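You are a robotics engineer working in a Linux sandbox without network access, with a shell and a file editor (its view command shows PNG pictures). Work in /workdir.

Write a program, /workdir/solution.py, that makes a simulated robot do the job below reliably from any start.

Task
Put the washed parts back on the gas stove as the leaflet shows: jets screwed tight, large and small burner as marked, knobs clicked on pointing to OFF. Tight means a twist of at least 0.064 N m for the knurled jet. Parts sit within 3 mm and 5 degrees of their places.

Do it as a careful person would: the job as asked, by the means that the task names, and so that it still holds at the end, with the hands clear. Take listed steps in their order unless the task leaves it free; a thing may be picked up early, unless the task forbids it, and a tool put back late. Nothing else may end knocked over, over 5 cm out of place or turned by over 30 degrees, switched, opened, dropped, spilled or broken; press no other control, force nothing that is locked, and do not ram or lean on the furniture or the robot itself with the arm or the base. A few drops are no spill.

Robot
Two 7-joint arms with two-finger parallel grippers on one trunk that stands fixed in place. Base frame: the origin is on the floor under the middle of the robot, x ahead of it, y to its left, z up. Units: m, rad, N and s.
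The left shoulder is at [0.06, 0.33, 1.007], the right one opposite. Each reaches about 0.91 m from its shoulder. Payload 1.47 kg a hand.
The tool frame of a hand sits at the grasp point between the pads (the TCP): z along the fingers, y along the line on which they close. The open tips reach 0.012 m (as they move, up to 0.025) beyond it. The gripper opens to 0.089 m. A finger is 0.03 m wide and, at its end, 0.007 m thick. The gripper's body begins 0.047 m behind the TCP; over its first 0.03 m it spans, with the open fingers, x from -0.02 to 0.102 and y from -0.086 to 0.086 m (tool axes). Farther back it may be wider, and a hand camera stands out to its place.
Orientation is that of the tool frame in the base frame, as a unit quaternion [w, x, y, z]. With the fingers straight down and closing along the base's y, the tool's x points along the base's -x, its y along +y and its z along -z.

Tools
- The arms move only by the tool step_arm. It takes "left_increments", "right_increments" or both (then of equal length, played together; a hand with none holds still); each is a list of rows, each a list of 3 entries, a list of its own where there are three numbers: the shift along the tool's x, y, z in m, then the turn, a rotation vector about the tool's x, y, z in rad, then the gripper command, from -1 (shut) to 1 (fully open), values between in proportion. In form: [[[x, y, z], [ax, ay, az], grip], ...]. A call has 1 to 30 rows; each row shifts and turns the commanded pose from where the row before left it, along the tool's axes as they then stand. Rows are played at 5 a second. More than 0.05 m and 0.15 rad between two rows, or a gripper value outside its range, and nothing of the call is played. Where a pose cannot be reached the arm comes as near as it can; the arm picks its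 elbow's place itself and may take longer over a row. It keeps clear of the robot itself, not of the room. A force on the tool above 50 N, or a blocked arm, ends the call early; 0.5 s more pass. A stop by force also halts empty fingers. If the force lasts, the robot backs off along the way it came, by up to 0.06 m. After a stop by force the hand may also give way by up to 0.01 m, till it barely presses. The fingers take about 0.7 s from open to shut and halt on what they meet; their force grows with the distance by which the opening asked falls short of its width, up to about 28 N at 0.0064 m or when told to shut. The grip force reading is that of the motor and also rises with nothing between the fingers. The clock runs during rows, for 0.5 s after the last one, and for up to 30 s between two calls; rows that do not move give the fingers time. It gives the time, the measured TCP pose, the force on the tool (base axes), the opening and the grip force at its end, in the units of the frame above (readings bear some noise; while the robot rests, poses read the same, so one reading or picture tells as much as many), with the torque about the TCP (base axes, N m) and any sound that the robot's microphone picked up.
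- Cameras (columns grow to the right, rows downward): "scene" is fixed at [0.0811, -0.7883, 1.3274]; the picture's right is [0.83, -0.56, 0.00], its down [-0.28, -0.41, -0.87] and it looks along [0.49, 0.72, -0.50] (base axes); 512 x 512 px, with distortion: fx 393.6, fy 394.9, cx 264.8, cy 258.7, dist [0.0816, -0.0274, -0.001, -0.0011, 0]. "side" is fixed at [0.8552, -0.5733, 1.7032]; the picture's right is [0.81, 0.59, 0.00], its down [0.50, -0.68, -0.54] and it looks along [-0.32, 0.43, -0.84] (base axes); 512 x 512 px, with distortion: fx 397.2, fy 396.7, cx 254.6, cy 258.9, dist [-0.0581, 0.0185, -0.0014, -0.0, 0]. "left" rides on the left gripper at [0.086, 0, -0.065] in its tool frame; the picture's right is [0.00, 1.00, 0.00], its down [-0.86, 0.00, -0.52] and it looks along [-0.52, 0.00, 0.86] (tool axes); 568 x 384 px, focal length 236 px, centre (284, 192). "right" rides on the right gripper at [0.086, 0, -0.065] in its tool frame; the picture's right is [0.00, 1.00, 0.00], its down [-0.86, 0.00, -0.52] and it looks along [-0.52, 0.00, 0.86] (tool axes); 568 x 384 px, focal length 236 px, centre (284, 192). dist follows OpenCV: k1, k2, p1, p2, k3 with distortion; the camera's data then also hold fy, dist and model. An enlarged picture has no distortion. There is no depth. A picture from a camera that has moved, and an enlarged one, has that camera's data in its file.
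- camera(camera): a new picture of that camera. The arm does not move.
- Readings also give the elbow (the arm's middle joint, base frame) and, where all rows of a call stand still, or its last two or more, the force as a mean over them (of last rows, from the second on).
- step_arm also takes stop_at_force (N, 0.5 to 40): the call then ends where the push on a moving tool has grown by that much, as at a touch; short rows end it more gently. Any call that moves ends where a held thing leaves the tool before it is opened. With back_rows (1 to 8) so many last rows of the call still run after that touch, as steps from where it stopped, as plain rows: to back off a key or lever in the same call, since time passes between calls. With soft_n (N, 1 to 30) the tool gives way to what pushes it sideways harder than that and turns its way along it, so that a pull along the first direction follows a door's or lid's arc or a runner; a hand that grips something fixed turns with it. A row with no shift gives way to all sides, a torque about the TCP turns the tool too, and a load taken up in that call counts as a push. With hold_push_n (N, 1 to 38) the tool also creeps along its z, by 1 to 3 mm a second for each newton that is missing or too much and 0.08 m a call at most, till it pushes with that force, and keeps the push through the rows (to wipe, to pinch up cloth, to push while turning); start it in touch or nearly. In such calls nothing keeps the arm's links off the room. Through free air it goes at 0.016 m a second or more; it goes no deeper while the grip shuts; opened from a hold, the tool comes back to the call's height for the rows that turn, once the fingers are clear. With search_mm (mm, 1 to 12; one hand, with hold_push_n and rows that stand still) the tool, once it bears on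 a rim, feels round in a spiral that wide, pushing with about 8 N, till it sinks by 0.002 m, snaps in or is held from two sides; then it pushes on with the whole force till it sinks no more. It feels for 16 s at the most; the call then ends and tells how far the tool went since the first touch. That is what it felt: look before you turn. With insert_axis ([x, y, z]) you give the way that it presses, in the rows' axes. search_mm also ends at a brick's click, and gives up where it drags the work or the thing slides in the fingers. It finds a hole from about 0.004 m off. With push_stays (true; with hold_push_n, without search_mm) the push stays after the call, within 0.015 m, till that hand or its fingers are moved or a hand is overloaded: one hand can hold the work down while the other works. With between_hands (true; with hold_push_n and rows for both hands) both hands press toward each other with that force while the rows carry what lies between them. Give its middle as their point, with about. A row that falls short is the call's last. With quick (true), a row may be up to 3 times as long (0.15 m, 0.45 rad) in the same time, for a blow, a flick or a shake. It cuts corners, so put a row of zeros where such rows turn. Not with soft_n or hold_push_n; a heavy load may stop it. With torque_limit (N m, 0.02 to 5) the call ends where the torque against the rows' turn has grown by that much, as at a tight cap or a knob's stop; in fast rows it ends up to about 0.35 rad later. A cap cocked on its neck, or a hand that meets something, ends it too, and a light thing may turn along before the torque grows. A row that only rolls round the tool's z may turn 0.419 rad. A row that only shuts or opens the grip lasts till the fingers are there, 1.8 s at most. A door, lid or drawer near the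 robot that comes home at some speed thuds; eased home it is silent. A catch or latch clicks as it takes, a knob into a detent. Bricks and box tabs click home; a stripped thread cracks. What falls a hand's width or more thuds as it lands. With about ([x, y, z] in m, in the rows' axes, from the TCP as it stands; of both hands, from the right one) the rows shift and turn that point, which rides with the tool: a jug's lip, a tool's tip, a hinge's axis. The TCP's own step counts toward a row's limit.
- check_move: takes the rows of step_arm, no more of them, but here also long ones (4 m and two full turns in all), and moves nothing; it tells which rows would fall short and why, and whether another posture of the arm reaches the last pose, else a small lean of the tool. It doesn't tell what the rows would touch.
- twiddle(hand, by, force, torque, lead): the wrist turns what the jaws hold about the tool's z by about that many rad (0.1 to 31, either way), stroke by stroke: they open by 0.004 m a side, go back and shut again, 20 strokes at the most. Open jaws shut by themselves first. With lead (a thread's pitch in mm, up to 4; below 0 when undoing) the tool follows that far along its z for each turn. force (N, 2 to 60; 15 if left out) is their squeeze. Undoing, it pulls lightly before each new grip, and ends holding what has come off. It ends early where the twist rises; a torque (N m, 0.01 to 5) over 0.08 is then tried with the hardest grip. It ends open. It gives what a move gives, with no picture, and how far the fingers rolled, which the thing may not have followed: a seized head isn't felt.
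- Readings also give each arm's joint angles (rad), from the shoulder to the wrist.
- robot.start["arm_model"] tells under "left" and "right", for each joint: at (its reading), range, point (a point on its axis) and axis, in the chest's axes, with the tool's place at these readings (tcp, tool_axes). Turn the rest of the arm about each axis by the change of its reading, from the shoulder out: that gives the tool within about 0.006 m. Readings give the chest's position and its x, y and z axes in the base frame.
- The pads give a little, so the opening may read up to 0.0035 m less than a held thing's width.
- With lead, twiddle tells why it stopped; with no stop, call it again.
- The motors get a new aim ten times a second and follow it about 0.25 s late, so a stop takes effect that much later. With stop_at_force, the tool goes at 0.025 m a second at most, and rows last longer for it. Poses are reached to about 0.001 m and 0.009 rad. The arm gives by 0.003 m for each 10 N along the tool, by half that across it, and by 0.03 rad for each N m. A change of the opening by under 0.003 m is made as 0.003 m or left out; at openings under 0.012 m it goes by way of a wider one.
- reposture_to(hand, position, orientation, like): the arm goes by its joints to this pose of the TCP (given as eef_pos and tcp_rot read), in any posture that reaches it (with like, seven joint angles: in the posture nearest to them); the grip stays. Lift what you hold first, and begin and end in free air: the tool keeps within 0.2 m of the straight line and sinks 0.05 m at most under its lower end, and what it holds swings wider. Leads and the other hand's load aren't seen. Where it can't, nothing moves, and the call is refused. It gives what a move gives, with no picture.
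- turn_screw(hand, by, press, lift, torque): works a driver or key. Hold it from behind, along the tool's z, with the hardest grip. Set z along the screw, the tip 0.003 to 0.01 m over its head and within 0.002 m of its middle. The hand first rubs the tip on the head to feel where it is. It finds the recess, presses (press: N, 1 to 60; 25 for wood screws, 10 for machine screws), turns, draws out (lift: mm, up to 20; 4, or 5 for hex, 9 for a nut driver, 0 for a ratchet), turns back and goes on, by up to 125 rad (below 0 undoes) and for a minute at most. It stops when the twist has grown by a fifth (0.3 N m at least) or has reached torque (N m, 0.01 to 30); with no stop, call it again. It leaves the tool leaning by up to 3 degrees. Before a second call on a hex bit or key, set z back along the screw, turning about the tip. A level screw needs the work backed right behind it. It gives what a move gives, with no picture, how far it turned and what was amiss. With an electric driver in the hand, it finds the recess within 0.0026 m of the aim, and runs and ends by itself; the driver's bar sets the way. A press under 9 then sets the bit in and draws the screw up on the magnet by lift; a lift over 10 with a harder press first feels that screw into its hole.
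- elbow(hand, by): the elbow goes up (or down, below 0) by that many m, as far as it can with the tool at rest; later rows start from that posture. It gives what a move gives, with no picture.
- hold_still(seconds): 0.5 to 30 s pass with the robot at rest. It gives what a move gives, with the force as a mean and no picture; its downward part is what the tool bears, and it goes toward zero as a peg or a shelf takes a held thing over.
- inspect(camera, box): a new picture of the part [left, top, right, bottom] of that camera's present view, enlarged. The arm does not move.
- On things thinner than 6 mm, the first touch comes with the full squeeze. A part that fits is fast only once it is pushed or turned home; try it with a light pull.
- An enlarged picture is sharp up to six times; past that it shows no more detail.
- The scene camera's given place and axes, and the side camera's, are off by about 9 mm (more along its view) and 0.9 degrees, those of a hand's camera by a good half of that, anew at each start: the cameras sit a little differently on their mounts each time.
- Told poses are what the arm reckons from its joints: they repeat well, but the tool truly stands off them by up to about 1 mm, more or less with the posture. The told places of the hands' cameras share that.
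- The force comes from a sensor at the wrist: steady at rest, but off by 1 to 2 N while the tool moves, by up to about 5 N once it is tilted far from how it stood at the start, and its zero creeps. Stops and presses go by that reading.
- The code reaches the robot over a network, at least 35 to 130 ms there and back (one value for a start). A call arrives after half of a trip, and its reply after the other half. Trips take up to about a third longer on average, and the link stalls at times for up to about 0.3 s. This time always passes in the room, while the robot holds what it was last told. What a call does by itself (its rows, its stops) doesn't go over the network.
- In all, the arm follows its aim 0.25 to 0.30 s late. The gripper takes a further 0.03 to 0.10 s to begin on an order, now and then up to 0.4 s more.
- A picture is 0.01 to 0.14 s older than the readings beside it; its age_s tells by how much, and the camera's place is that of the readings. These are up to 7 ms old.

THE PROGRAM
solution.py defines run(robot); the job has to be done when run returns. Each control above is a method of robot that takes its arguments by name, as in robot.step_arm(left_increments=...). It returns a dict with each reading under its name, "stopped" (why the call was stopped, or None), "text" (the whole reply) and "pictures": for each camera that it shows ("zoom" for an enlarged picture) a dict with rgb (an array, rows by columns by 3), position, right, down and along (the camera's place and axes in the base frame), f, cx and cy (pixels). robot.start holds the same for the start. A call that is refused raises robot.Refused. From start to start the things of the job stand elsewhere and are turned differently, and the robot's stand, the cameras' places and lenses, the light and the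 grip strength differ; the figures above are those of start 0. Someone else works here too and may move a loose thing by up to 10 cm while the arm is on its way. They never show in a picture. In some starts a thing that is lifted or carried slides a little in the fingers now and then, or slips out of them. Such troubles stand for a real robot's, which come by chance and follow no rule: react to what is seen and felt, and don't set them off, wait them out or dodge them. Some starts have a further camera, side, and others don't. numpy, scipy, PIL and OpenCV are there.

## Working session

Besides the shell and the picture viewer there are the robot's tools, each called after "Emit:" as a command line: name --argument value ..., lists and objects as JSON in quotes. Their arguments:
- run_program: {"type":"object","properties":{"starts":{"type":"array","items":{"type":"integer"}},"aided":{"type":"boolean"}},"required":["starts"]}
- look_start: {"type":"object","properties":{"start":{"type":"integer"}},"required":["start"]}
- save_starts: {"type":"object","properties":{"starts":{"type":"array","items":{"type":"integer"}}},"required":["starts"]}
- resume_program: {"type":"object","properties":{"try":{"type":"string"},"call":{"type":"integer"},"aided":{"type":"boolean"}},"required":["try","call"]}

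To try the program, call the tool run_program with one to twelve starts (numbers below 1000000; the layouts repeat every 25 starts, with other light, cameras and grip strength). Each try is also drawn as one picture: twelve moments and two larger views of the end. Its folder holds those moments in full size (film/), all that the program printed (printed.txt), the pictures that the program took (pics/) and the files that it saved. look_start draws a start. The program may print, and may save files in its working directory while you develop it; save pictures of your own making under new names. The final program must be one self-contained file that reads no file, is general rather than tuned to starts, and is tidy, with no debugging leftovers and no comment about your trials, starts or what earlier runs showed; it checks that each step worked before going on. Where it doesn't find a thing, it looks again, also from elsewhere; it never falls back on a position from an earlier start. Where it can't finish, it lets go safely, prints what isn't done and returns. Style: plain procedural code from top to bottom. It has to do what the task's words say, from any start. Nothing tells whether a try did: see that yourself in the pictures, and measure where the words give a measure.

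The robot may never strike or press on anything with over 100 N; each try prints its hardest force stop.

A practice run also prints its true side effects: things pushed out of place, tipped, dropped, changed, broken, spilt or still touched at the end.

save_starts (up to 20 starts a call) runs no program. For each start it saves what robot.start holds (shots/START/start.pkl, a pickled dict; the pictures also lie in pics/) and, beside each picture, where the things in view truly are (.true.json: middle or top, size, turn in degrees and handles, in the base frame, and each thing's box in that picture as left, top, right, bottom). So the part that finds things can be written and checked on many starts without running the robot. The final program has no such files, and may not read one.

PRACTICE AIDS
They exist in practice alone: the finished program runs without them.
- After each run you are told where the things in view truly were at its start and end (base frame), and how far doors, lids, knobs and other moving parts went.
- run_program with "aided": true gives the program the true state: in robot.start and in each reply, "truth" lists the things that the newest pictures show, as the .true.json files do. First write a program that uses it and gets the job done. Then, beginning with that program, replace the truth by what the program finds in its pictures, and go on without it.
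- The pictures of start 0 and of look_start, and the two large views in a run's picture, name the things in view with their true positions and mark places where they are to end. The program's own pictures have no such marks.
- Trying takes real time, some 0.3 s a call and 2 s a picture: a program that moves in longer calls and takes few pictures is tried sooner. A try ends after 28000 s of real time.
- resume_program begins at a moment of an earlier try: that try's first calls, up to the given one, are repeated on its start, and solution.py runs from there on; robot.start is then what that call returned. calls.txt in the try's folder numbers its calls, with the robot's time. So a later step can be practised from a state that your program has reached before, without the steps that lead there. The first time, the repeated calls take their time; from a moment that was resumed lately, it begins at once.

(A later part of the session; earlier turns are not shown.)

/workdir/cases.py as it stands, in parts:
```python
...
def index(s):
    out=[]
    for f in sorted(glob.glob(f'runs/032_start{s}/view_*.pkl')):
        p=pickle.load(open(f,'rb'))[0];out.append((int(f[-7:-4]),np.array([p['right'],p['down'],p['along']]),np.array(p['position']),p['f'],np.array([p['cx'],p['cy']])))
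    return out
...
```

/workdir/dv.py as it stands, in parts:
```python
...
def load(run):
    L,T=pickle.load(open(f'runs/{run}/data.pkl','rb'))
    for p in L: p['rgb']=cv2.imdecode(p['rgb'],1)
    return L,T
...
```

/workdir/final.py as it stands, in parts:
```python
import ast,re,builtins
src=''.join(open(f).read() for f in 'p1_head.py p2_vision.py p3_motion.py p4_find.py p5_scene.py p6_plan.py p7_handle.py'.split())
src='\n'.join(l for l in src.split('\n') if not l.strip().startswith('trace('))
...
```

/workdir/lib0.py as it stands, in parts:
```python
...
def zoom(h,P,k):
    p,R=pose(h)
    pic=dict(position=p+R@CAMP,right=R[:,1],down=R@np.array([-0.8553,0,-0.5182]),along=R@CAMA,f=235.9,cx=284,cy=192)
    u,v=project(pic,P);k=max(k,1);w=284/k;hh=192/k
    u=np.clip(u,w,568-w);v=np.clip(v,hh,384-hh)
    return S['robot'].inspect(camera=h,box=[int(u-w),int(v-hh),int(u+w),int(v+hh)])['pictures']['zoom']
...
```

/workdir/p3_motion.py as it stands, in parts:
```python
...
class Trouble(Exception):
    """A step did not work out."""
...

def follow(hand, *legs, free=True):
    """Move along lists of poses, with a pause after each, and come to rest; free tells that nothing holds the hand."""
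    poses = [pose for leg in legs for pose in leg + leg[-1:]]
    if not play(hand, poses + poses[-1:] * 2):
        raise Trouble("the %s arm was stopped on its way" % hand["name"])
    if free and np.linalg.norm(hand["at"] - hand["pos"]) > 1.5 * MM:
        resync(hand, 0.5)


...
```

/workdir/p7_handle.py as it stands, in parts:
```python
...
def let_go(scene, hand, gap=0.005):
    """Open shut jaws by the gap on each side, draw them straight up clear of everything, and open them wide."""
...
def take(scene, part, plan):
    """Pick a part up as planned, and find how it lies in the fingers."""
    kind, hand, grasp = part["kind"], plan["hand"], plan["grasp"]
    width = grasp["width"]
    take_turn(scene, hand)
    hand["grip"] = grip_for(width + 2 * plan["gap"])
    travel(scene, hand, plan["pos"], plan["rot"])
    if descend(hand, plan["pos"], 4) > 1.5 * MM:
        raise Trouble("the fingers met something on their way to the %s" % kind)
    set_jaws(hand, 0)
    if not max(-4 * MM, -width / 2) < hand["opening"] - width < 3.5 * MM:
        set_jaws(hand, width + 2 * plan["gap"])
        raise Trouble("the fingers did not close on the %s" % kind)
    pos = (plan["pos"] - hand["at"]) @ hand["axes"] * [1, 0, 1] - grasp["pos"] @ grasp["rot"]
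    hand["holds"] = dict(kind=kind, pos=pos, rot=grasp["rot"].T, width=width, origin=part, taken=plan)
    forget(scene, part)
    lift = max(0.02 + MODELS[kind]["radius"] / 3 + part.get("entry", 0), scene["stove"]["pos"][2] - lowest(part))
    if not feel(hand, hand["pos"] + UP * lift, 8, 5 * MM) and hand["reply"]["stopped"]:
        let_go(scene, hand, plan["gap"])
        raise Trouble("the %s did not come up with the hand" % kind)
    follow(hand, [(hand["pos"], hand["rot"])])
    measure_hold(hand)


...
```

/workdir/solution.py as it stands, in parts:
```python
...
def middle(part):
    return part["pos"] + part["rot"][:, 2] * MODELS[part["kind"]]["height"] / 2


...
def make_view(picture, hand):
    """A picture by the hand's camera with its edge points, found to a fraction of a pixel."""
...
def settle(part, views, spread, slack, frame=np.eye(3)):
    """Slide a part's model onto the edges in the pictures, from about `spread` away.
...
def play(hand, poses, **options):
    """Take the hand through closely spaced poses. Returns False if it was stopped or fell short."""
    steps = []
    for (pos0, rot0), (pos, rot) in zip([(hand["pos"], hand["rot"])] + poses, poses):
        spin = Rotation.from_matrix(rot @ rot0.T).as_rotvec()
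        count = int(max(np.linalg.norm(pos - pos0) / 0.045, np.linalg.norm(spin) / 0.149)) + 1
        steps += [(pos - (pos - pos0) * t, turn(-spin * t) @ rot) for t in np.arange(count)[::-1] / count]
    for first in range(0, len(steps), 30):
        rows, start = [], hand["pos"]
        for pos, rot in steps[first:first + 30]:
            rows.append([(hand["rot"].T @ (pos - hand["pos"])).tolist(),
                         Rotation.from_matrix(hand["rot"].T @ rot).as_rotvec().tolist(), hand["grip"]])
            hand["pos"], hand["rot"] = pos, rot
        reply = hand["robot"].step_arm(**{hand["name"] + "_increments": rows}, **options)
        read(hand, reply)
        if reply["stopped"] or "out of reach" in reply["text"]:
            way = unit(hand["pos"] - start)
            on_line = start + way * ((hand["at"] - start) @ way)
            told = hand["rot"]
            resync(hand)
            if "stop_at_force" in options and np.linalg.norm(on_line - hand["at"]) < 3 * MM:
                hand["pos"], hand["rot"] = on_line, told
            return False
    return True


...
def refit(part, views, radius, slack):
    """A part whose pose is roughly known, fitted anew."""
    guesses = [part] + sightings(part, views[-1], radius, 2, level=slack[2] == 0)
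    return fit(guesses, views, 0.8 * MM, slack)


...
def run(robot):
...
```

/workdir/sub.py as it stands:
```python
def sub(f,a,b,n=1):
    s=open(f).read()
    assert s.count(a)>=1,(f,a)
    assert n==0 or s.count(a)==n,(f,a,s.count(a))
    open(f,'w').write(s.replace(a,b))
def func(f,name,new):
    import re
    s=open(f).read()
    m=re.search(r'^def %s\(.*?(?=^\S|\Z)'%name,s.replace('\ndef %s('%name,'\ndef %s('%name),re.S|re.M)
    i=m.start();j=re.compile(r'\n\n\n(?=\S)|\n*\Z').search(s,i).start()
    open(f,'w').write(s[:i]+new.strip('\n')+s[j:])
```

View /workdir/pics/s57.png

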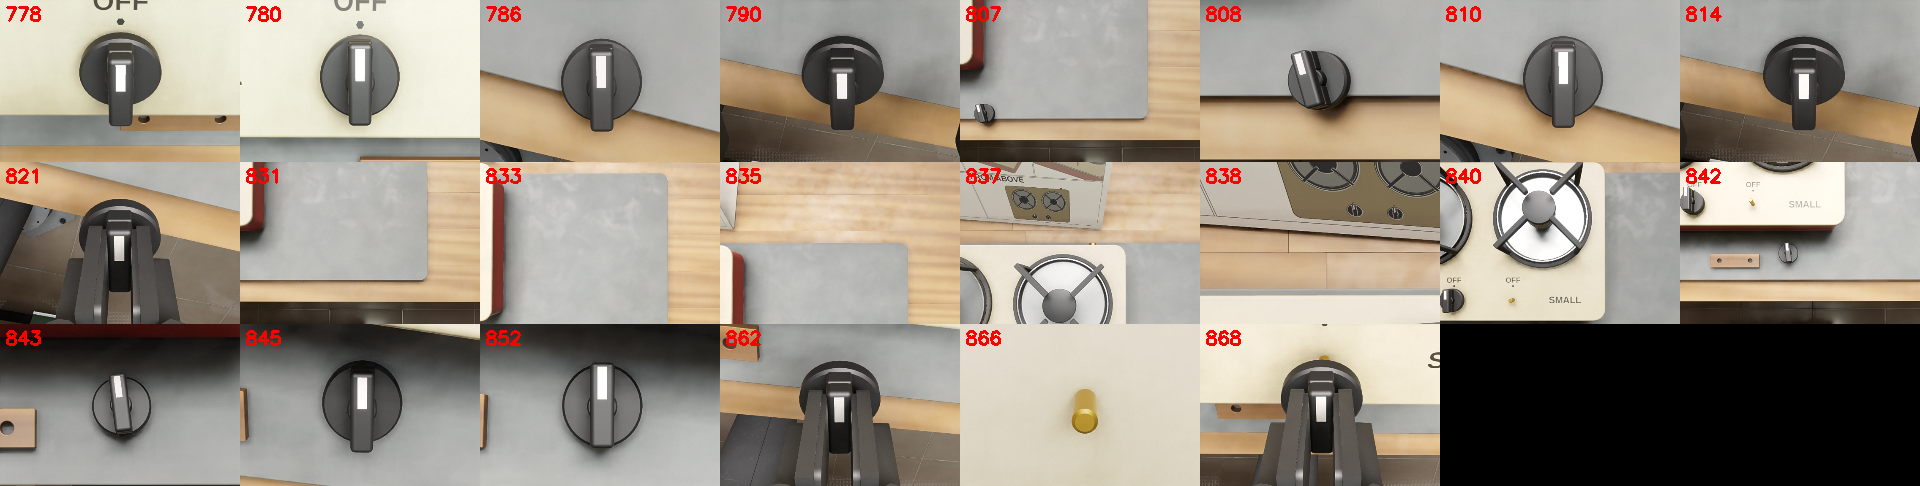

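View /workdir/pics/s5860.png

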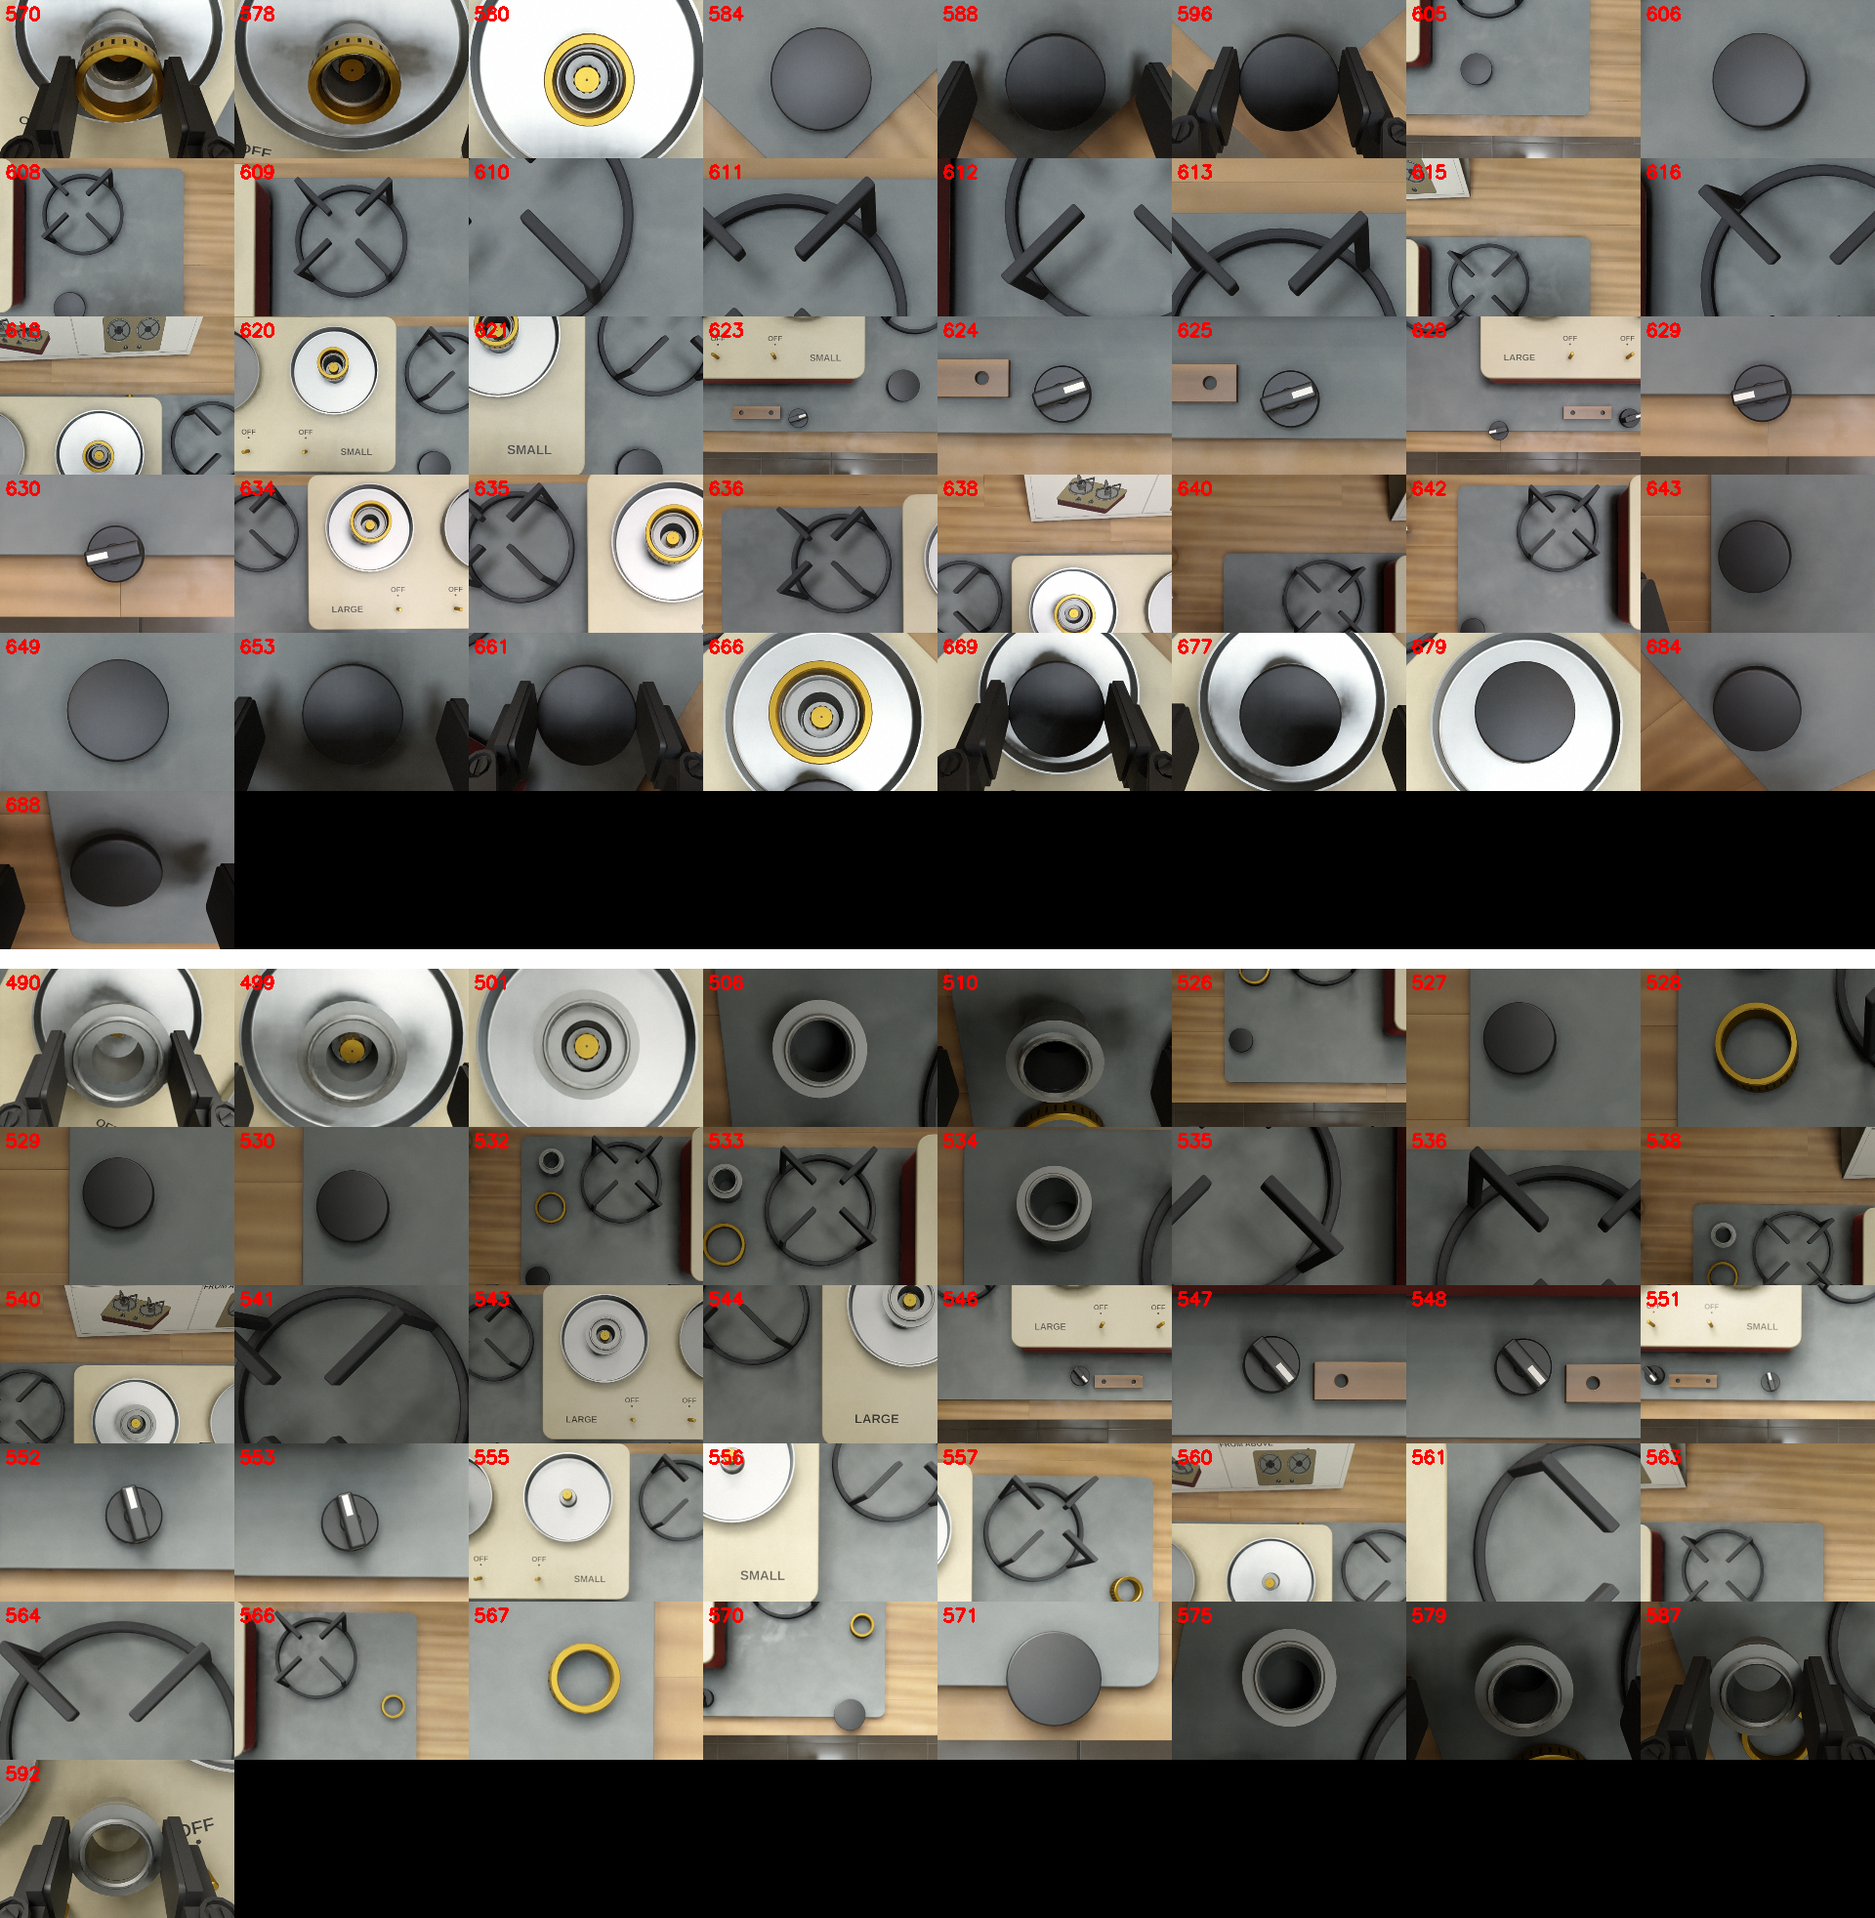

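```bash
cd /workdir && python - <<'E'
import glob,json,cv2,numpy as np
def pick(run,a,b,n=8):
    fs=[f for f in sorted(glob.glob(f'runs/{run}/pics/*zoom.png'),key=lambda f:int(f.split('/')[-1].split('_')[0])) if a<=int(f.split('/')[-1].split('_')[0])<=b][:n]
    ims=[cv2.putText(cv2.resize(cv2.imread(f),(240,162)),run[-2:]+':'+f.split('/')[-1].split('_')[0],(5,20),0,0.6,(0,0,255),2) for f in fs]
    while len(ims)<n: ims.append(ims[0]*0)
    return np.hstack(ims)
cv2.imwrite('pics/s5152.png',np.vstack([pick('034_start51',535,570),pick('034_start51',602,630),pick('034_start51',855,890),pick('034_start51',895,940),pick('034_start52',648,680),pick('034_start52',715,750)]))
E
sed -n '/^4[6-9][0-9] /p' runs/034_start60/calls.txt | tr '\n' ';' | sed 's/step_arm/s/g' | cut -c1-900; echo
python - <<'E'
import glob,json,cv2,numpy as np
import solution as S
MM=S.MM
def view(f):
    j=json.load(open(f[:-4]+'.json'));pic={k:np.array(v) if isinstance(v,list) else v for k,v in j.items()};pic['rgb']=cv2.imread(f)[...,::-1].copy()
    return S.make_view(pic,dict(mount=np.zeros(6),bias=np.zeros(3),at=np.array([0,0,3.]),axes=np.eye(3),opening=0.08,stove=None))
for name,c in (('left',(0.646,0.045)),('right',(0.646,-0.139))):
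  for f in sorted(glob.glob('runs/034_start61/pics/*zoom.png')):
    n=int(f.split('/')[-1].split('_')[0])
    if not 150<n<530: continue
    v=view(f);t=np.r_[c,0.82]-v['eye']
    if np.linalg.norm(t)>0.22 or v['axes'][2]@t/np.linalg.norm(t)<0.9: continue
    post=S.refit(dict(kind='post',pos=np.r_[c,0.808],rot=np.eye(3)),[v],0.012,[4*MM]*2+[0]*4)
    if post['score']<0.25: continue
    js=[S.settle(dict(kind='jet',pos=post['pos']+[0,0,h*MM],rot=np.eye(3)),[v],0.6*MM,[0.1*MM,0.1*MM,3*MM,0,0,0]) for h in (7,9,11,13)]
    jet=max(js,key=lambda p:p['score'])
    if jet['score']>0.3: print(name,n,'view angle %.0f'%np.degrees(np.arccos(-t[2]/np.linalg.norm(t))),'post %.2f jet %.2f'%(post['score'],jet['score']),'jet middle z %.4f'%S.middle(jet)[2])
E
```

```text
460 844.5 s s;461 845.8 s s;462 847.6 s s;463 849.5 s s;464 850.9 s s;465 853.9 s s;466 854.2 s s;467 855.6 s s;468 857.1 s s;469 858.5 s s;470 860.5 s s;471 863.0 s s;472 865.6 s s;473 868.8 s s;474 868.9 s inspect;475 869.9 s inspect;476 870.3 s inspect;477 870.8 s inspect;478 871.2 s inspect;479 874.0 s s;480 874.0 s inspect;481 874.8 s inspect;482 876.5 s inspect;483 877.6 s inspect;484 878.3 s inspect;485 881.0 s s;486 881.0 s inspect;487 885.1 s s;488 885.1 s inspect;489 886.4 s inspect;490 889.1 s s;491 889.1 s inspect;492 889.6 s inspect;493 892.9 s s;494 893.0 s inspect;495 893.8 s inspect;496 894.3 s inspect;497 898.6 s s;498 901.1 s s;499 901.1 s inspect;

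left 427 view angle 19 post 0.25 jet 0.41 jet middle z 0.8275
left 437 view angle 49 post 0.26 jet 0.30 jet middle z 0.8265
left 439 view angle 19 post 0.28 jet 0.33 jet middle z 0.8266
left 489 view angle 9 post 0.31 jet 0.49 jet middle z 0.8287
right 345 view angle 37 post 0.30 jet 0.34 jet middle z 0.8297
right 347 view angle 15 post 0.30 jet 0.44 jet middle z 0.8307
right 458 view angle 18 post 0.28 jet 0.43 jet middle z 0.8273
right 468 view angle 49 post 0.29 jet 0.34 jet middle z 0.8261
right 470 view angle 18 post 0.28 jet 0.39 jet middle z 0.8264
```

View /workdir/pics/s5152.png

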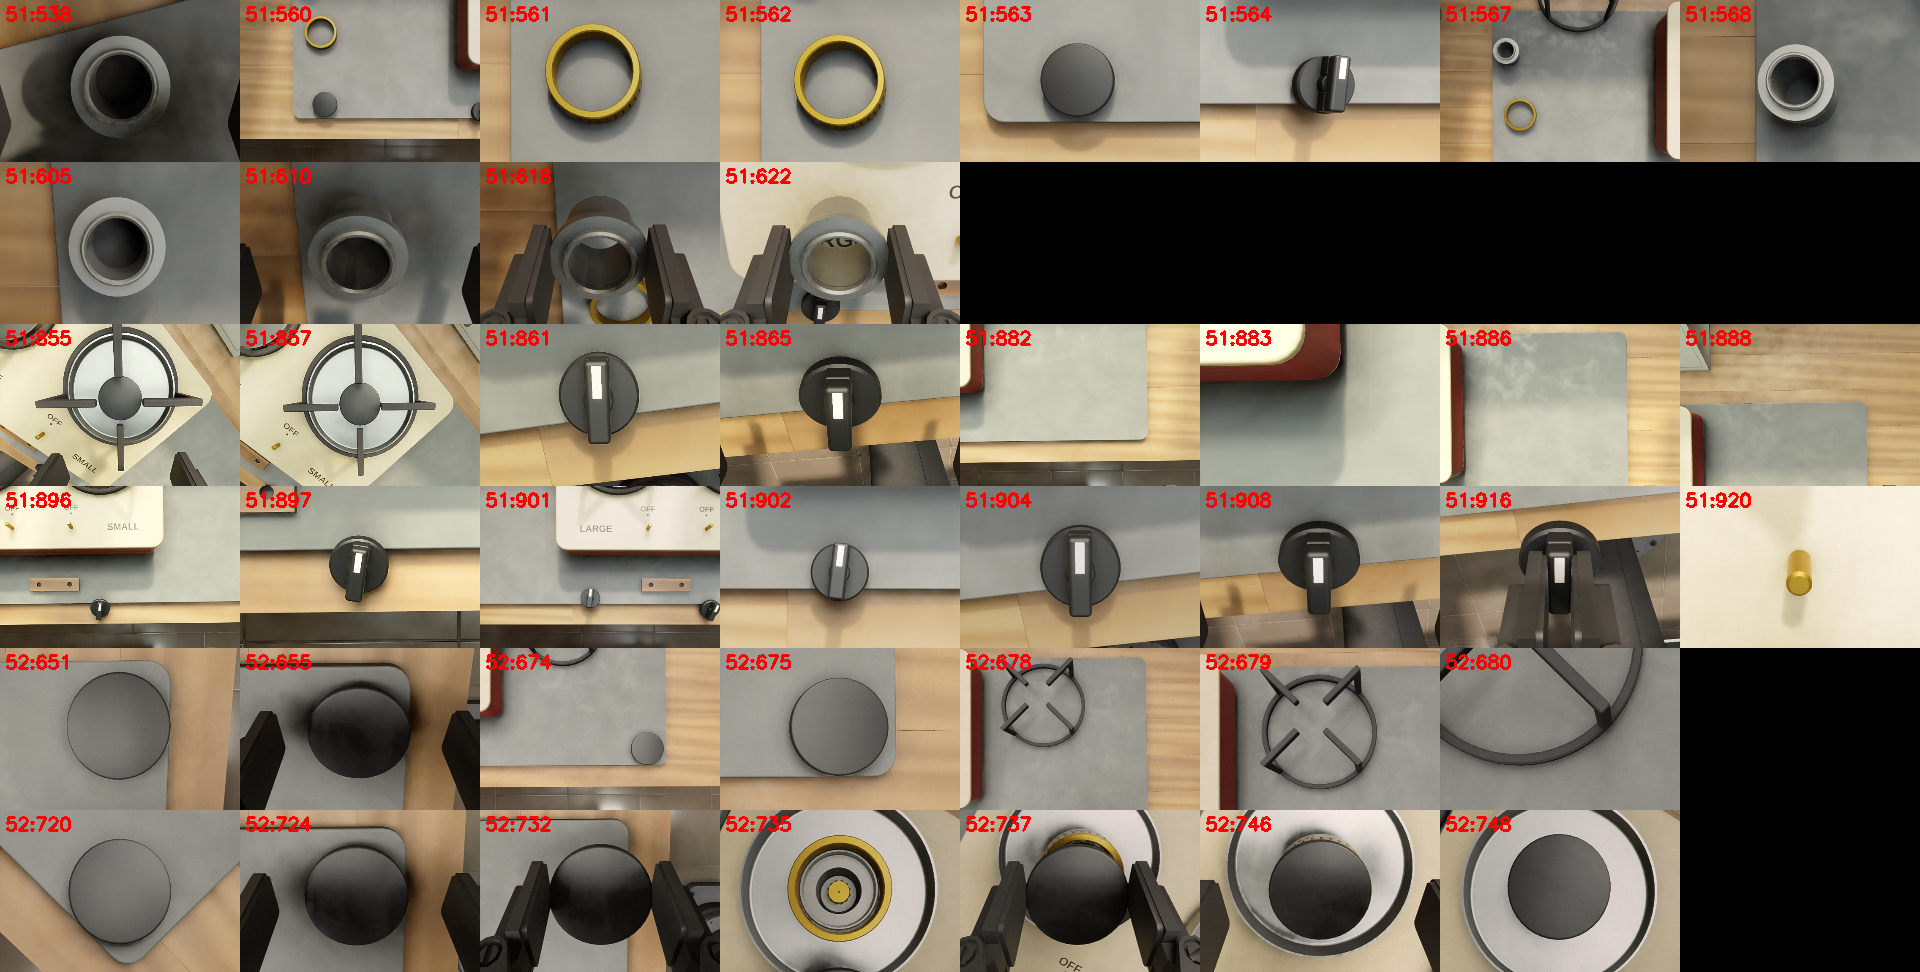

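```bash
cd /workdir && grep -h -o "stopped[^|]*" runs/0[23]*/log.txt | sed 's/[0-9.]\+/N/g; s/left\|right/H/g' | cut -c1-110 | sort | uniq -c | sort -rn | head -20; grep -h -i "left the\|lost\|slip" runs/0[23]*/log.txt | cut -c1-420 | head -8
```

```text
    178 stopped in row N (H hand): the torque grew by the amount asked; the commanded pose is  
    117 stopped in row N (H hand): the force on the tool changed by as much as was asked; the  
     79 stopped in row N (H hand): the force on the tool changed by as much as was asked; the c 
     70 stopped in row N (H hand): the torque grew by the amount asked; the commanded pose is 
     38 stopped in row N (H hand): the torque grew by the amount asked; the commanded pose is n 
     32 stopped in row N (H hand): it sank and bears again, or is held from two sides; the commanded pose is now the m
     28 stopped in row N (H hand): it sank and bears again, or is held from two sides; the com the H tool went since t
     17 stopped on its way
      6 stopped in row N (H hand): the held thing H the tool; the commanded pose is now the 
      4 stopped in row N (H hand): it sank and bears again, or is held from two sides; the comm the H tool went since 
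      2 stopped in row N (H hand): the force on the tool changed by as much as was asked; the 
      1 stopped in row N (H hand): the held thing H the tool; the commanded pose is now the heard: thud
      1 stopped in row N (H hand): the held thing H the tool; the commanded pose is now the  
      1 stopped in row N (H hand): the arm was blocked; the commanded pose is now the measure the H forearm leant on s
   913.4 l n29 at [0.5548 0.2794 0.8784] h-42 t1 err [-188.   200.6    0.1] F [-0.3 -0.7 -0.3] T [ 0.1  -0.04 -0.01] w 0.0 q [-30  14  37 118  -7  52 -31] e0.04 est 0.441 [ -4  51 -39]  stopped in row 14 (left hand): the held thing left the tool; the commanded pose is now the heard: thud
   538.0 r n21 at [0.4247 0.2394 0.889 ] h75 t0 err [-200.3  255.1   -0.7] F [ 0.1  0.5 -0.1] T [-0.07  0.03  0.01] w 0.0 q [ 47  49  19  61 -15  73 -11] e-0.03 est 0.613 [ 0 72 18]  stopped in row 7 (right hand): the held thing left the tool; the commanded pose is now the 
   393.0 r n11 at [ 0.7666 -0.0225  1.003 ] h69 t33 err [10.3 -2.7  3. ] F [ 0.5  1.2 -1.4] T [-0.02  0.04  0.02] w 0.0 q [  1  52  35  51  -5  58 -49] e-0.04 est 0.630 [27 61 61]  stopped in row 7 (right hand): the held thing left the tool; the commanded pose is now the 
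   817.6 l n21 at [0.6696 0.4407 0.8752] h14 t0 err [ 34.6 341.    0.1] F [ 0.4 -0.6  0.2] T [ 0.09  0.04 -0.02] w 12.8 q [ 19  41 -41  85  28  65 -12] e-0.08 est 0.555 [ 0 61  4]  stopped in row 6 (left hand): the held thing left the tool; the commanded pose is now the  
   944.2 r n27 at [ 0.4805 -0.4904  0.8714] h-14 t-0 err [-109.1 -488.4  -12.7] F [-0.2 -0.3 -0.7] T [ 0.06 -0.03  0.02] w 0.0 q [-15   4  -6 129   0  47  -7] e0.00 est 0.391 [ 0 47  6]  stopped in row 4 (right hand): the held thing left the tool; the commanded pose is now the 
   576.1 r n21 at [0.5194 0.1785 0.8895] h90 t-0 err [-208.   242.8   -0.8] F [ 0.  -0.2  0.1] T [0.02 0.   0.  ] w 0.0 q [ 39  52  18  54 -14  76 -36] e-0.02 est 0.624 [ 0 75 42]  stopped in row 8 (right hand): the held thing left the tool; the commanded pose is now the 
   682.4 r n22 at [0.5097 0.1818 0.8892] h90 t0 err [-218.   245.7    0.1] F [ 0.1 -0.1 -0.1] T [ 0.    0.02 -0.01] w 0.0 q [ 39  50  19  57 -15  74 -35] e-0.03 est 0.618 [ 0 73 41]  stopped in row 6 (right hand): the held thing left the tool; the commanded pose is now the 
# l TROUBLE the jet slipped out of the fingers
```

```bash
cd /workdir && grep -H "leant on" runs/0[23]*/log.txt | cut -c1-480; diff bak030/p7_handle.py p7_handle.py | head -60; python - <<'E'
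import json,glob
for s,pic in ((51,538),(51,865),(52,655),(57,790),(60,510),(57,814),(52,724)):
    L=[l.split() for l in open(f'runs/034_start{s}/calls.txt')]
    fs=sorted(int(f.split('/')[-1].split('_')[0]) for f in glob.glob(f'runs/034_start{s}/pics/*zoom.png'))
    k=fs.index(pic)
    ins=[i for i,l in enumerate(L) if l[3]=='inspect']
    i=ins[k]
    print(s,pic,'call',L[i][0],' '.join('%s%.1f'%(L[j][3][0],float(L[j][1])-float(L[j-1][1])) for j in range(i+1,i+16)))
E
```

```text
runs/032_start14/log.txt:   395.6 r n17 at [0.4781 0.3642 0.8738] h99 t84 err [ 0.8 -1.1  3.9] F [1.3 1.5 1.7] T [-0.37  0.05  0.24] w 43.6 q [ 12 105  92  71 -24  16 -82] e-0.11 est 0.591 [112  56 131]  stopped in row 16 (right hand): the arm was blocked; the commanded pose is now the measure the right forearm leant on something, up to 16 N
149c149,150
<     found = identify(kind, views[0], np.r_[middle(part)[:2], lowest(part)], 0.015)
---
>     spot = np.r_[middle(part)[:2], lowest(part)]
>     found = identify(kind, views[0], spot, 0.015, attitudes(kind, True) + [part["rot"]])
228,230c229,235
<     """Push the held knob down its stem toward the goal till it snaps on. Returns whether it withstands a light pull."""
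<     idle, lag = hand["force"], hand["pos"] - hand["at"]
<     for _ in range(35):
---
>     """Feel the held knob onto its stem and push till it snaps on. Returns whether it withstands a light pull."""
>     idle = hand["force"]
>     play(hand, [(hand["pos"], hand["rot"])] * 2, hold_push_n=8, search_mm=3)
>     resync(hand)
>     if hand["at"][2] - goal[2] > SEATS["knob"][2] * MM / 2:
>         return False
>     for _ in range(25):
232c237
<         if "heard: snap" in hand["reply"]["text"] or push[2] > (36 if hand["at"][2] - goal[2] < 0.005 else 24):
---
>         if "heard: snap" in hand["reply"]["text"] or push[2] > 36:
235c240
<     rest = hand["at"] + lag
---
>     rest = hand["at"]
237,239c242,244
<     pull = idle[2] - hand["force"][2]
<     trace(hand, "pressed", push, (rest - lag - goal) / MM, pull)
<     if pull > 2:
---
>     fast = idle[2] - hand["force"][2] > 1.5
>     trace(hand, "pressed", push, (rest - goal) / MM, idle[2] - hand["force"][2])
>     if fast:
241c246
<     return pull > 2
---
>     return fast
264,265d268
<     if "on" in target:
<         sight_seat(scene, hand, target)
266a270,271
>         if "on" in target:
>             sight_seat(scene, hand, target)
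269c274,275
<             part = dict(kind=target["kind"], pos=target["pos"], rot=target["rot"], seated=False)
---
>             end = target.get("ends", target)
>             part = dict(kind=end["kind"], pos=end["pos"], rot=end["rot"], seated=False)
293c299
<         found = locate(identify(kind, views[1], seat["pos"], 0.02), views)
---
>         found = locate(identify(kind, views[1], seat["pos"], 0.02, attitudes(kind, True)), views)
322c328,329
<         return grasp["cost"] + 60 / half + strain(hand, *stroke(hand, jet, grasp, half)).max() + 2 * (hand is not scene["busy"])
---
>         awkward = strain(hand, *stroke(hand, jet, grasp, half)).max()
>         return grasp["cost"] + 60 / half + awkward + 2 * (hand is not scene["busy"])
395c402
<         survey(scene, [kind], WIDE_SEARCH)
---
51 538 call 485 s4.3 r1.3 s3.2 s1.4 s2.2 s2.0 s1.4 s1.7 s1.4 s1.4 s2.0 s2.4 s1.4 s1.4 s2.0
51 865 call 802 s3.5 s1.4 s1.3 s2.0 s1.4 s2.7 s1.2 s1.4 s2.0 s2.6 s1.4 s1.4 s2.0 s2.0 s2.6
52 655 call 599 s3.3 s1.4 s2.1 s1.7 s2.4 s1.2 s1.4 s2.1 s2.7 s1.4 s1.4 s2.1 s2.0 s2.8 s0.8
57 790 call 728 s3.9 s1.4 s1.5 s2.0 s1.5 s2.2 s1.2 s1.5 s2.1 s2.7 s1.4 s1.5 s2.1 s2.1 s2.6
60 510 call 459 s3.8 s1.3 s1.8 s1.9 s1.4 s3.0 s0.3 s1.4 s1.5 s1.4 s2.0 s2.5 s2.6 s3.2 i0.1
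57 814 call 752 s3.8 s1.5 s2.1 s1.2 s3.1 s1.5 i0.1 s3.3 s1.5 s1.2 s1.5 s2.1 s2.6 s2.5 s3.3
52 724 call 666 s3.6 s1.4 s1.5 s2.0 s1.4 s3.0 s1.4 i0.1 e1.8 s6.3 i0.1 s2.8 i0.1 s2.1 s1.8
```

```bash
cd /workdir && python - <<'E'
from sub import *
sub('p3_motion.py','''        raise Trouble("the %s arm was stopped on its way" % hand["name"])
''','''        raise Trouble("the %s arm did not get there (%s)" % (hand["name"], stop_reason(hand)))
''')
sub('p3_motion.py','''def follow(hand, *legs, free=True):''','''def stop_reason(hand):
    return (hand["reply"]["stopped"] or "out of reach").split(";")[0].split(": ")[-1]


def follow(hand, *legs, free=True):''')
sub('p7_handle.py','''        let_go(scene, hand, plan["gap"])
        raise Trouble("the %s did not come up with the hand" % kind)
''','''        reason = stop_reason(hand)
        let_go(scene, hand, plan["gap"])
        raise Trouble("the %s did not come up with the hand (%s)" % (kind, reason))
''')
E
python final.py && python -c "
import solution as S
print(S.stop_reason(dict(reply=dict(stopped='stopped in row 7 (right hand): the held thing left the tool; the commanded pose is now the measured'))), '|', S.stop_reason(dict(reply=dict(stopped=None))))"; diff sol_034.py solution.py; cp solution.py sol_035.py; mkdir -p bak035; cp p[1-7]_*.py bak035/
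```

```text
unused top: {'run'}
1646 lines; long: []
[]
the held thing left the tool | out of reach
586a587,590
> def stop_reason(hand):
>     return (hand["reply"]["stopped"] or "out of reach").split(";")[0].split(": ")[-1]
> 
> 
591c595
<         raise Trouble("the %s arm was stopped on its way" % hand["name"])
---
>         raise Trouble("the %s arm did not get there (%s)" % (hand["name"], stop_reason(hand)))
1347a1352
>         reason = stop_reason(hand)
1349c1354
<         raise Trouble("the %s did not come up with the hand" % kind)
---
>         raise Trouble("the %s did not come up with the hand (%s)" % (kind, reason))
```

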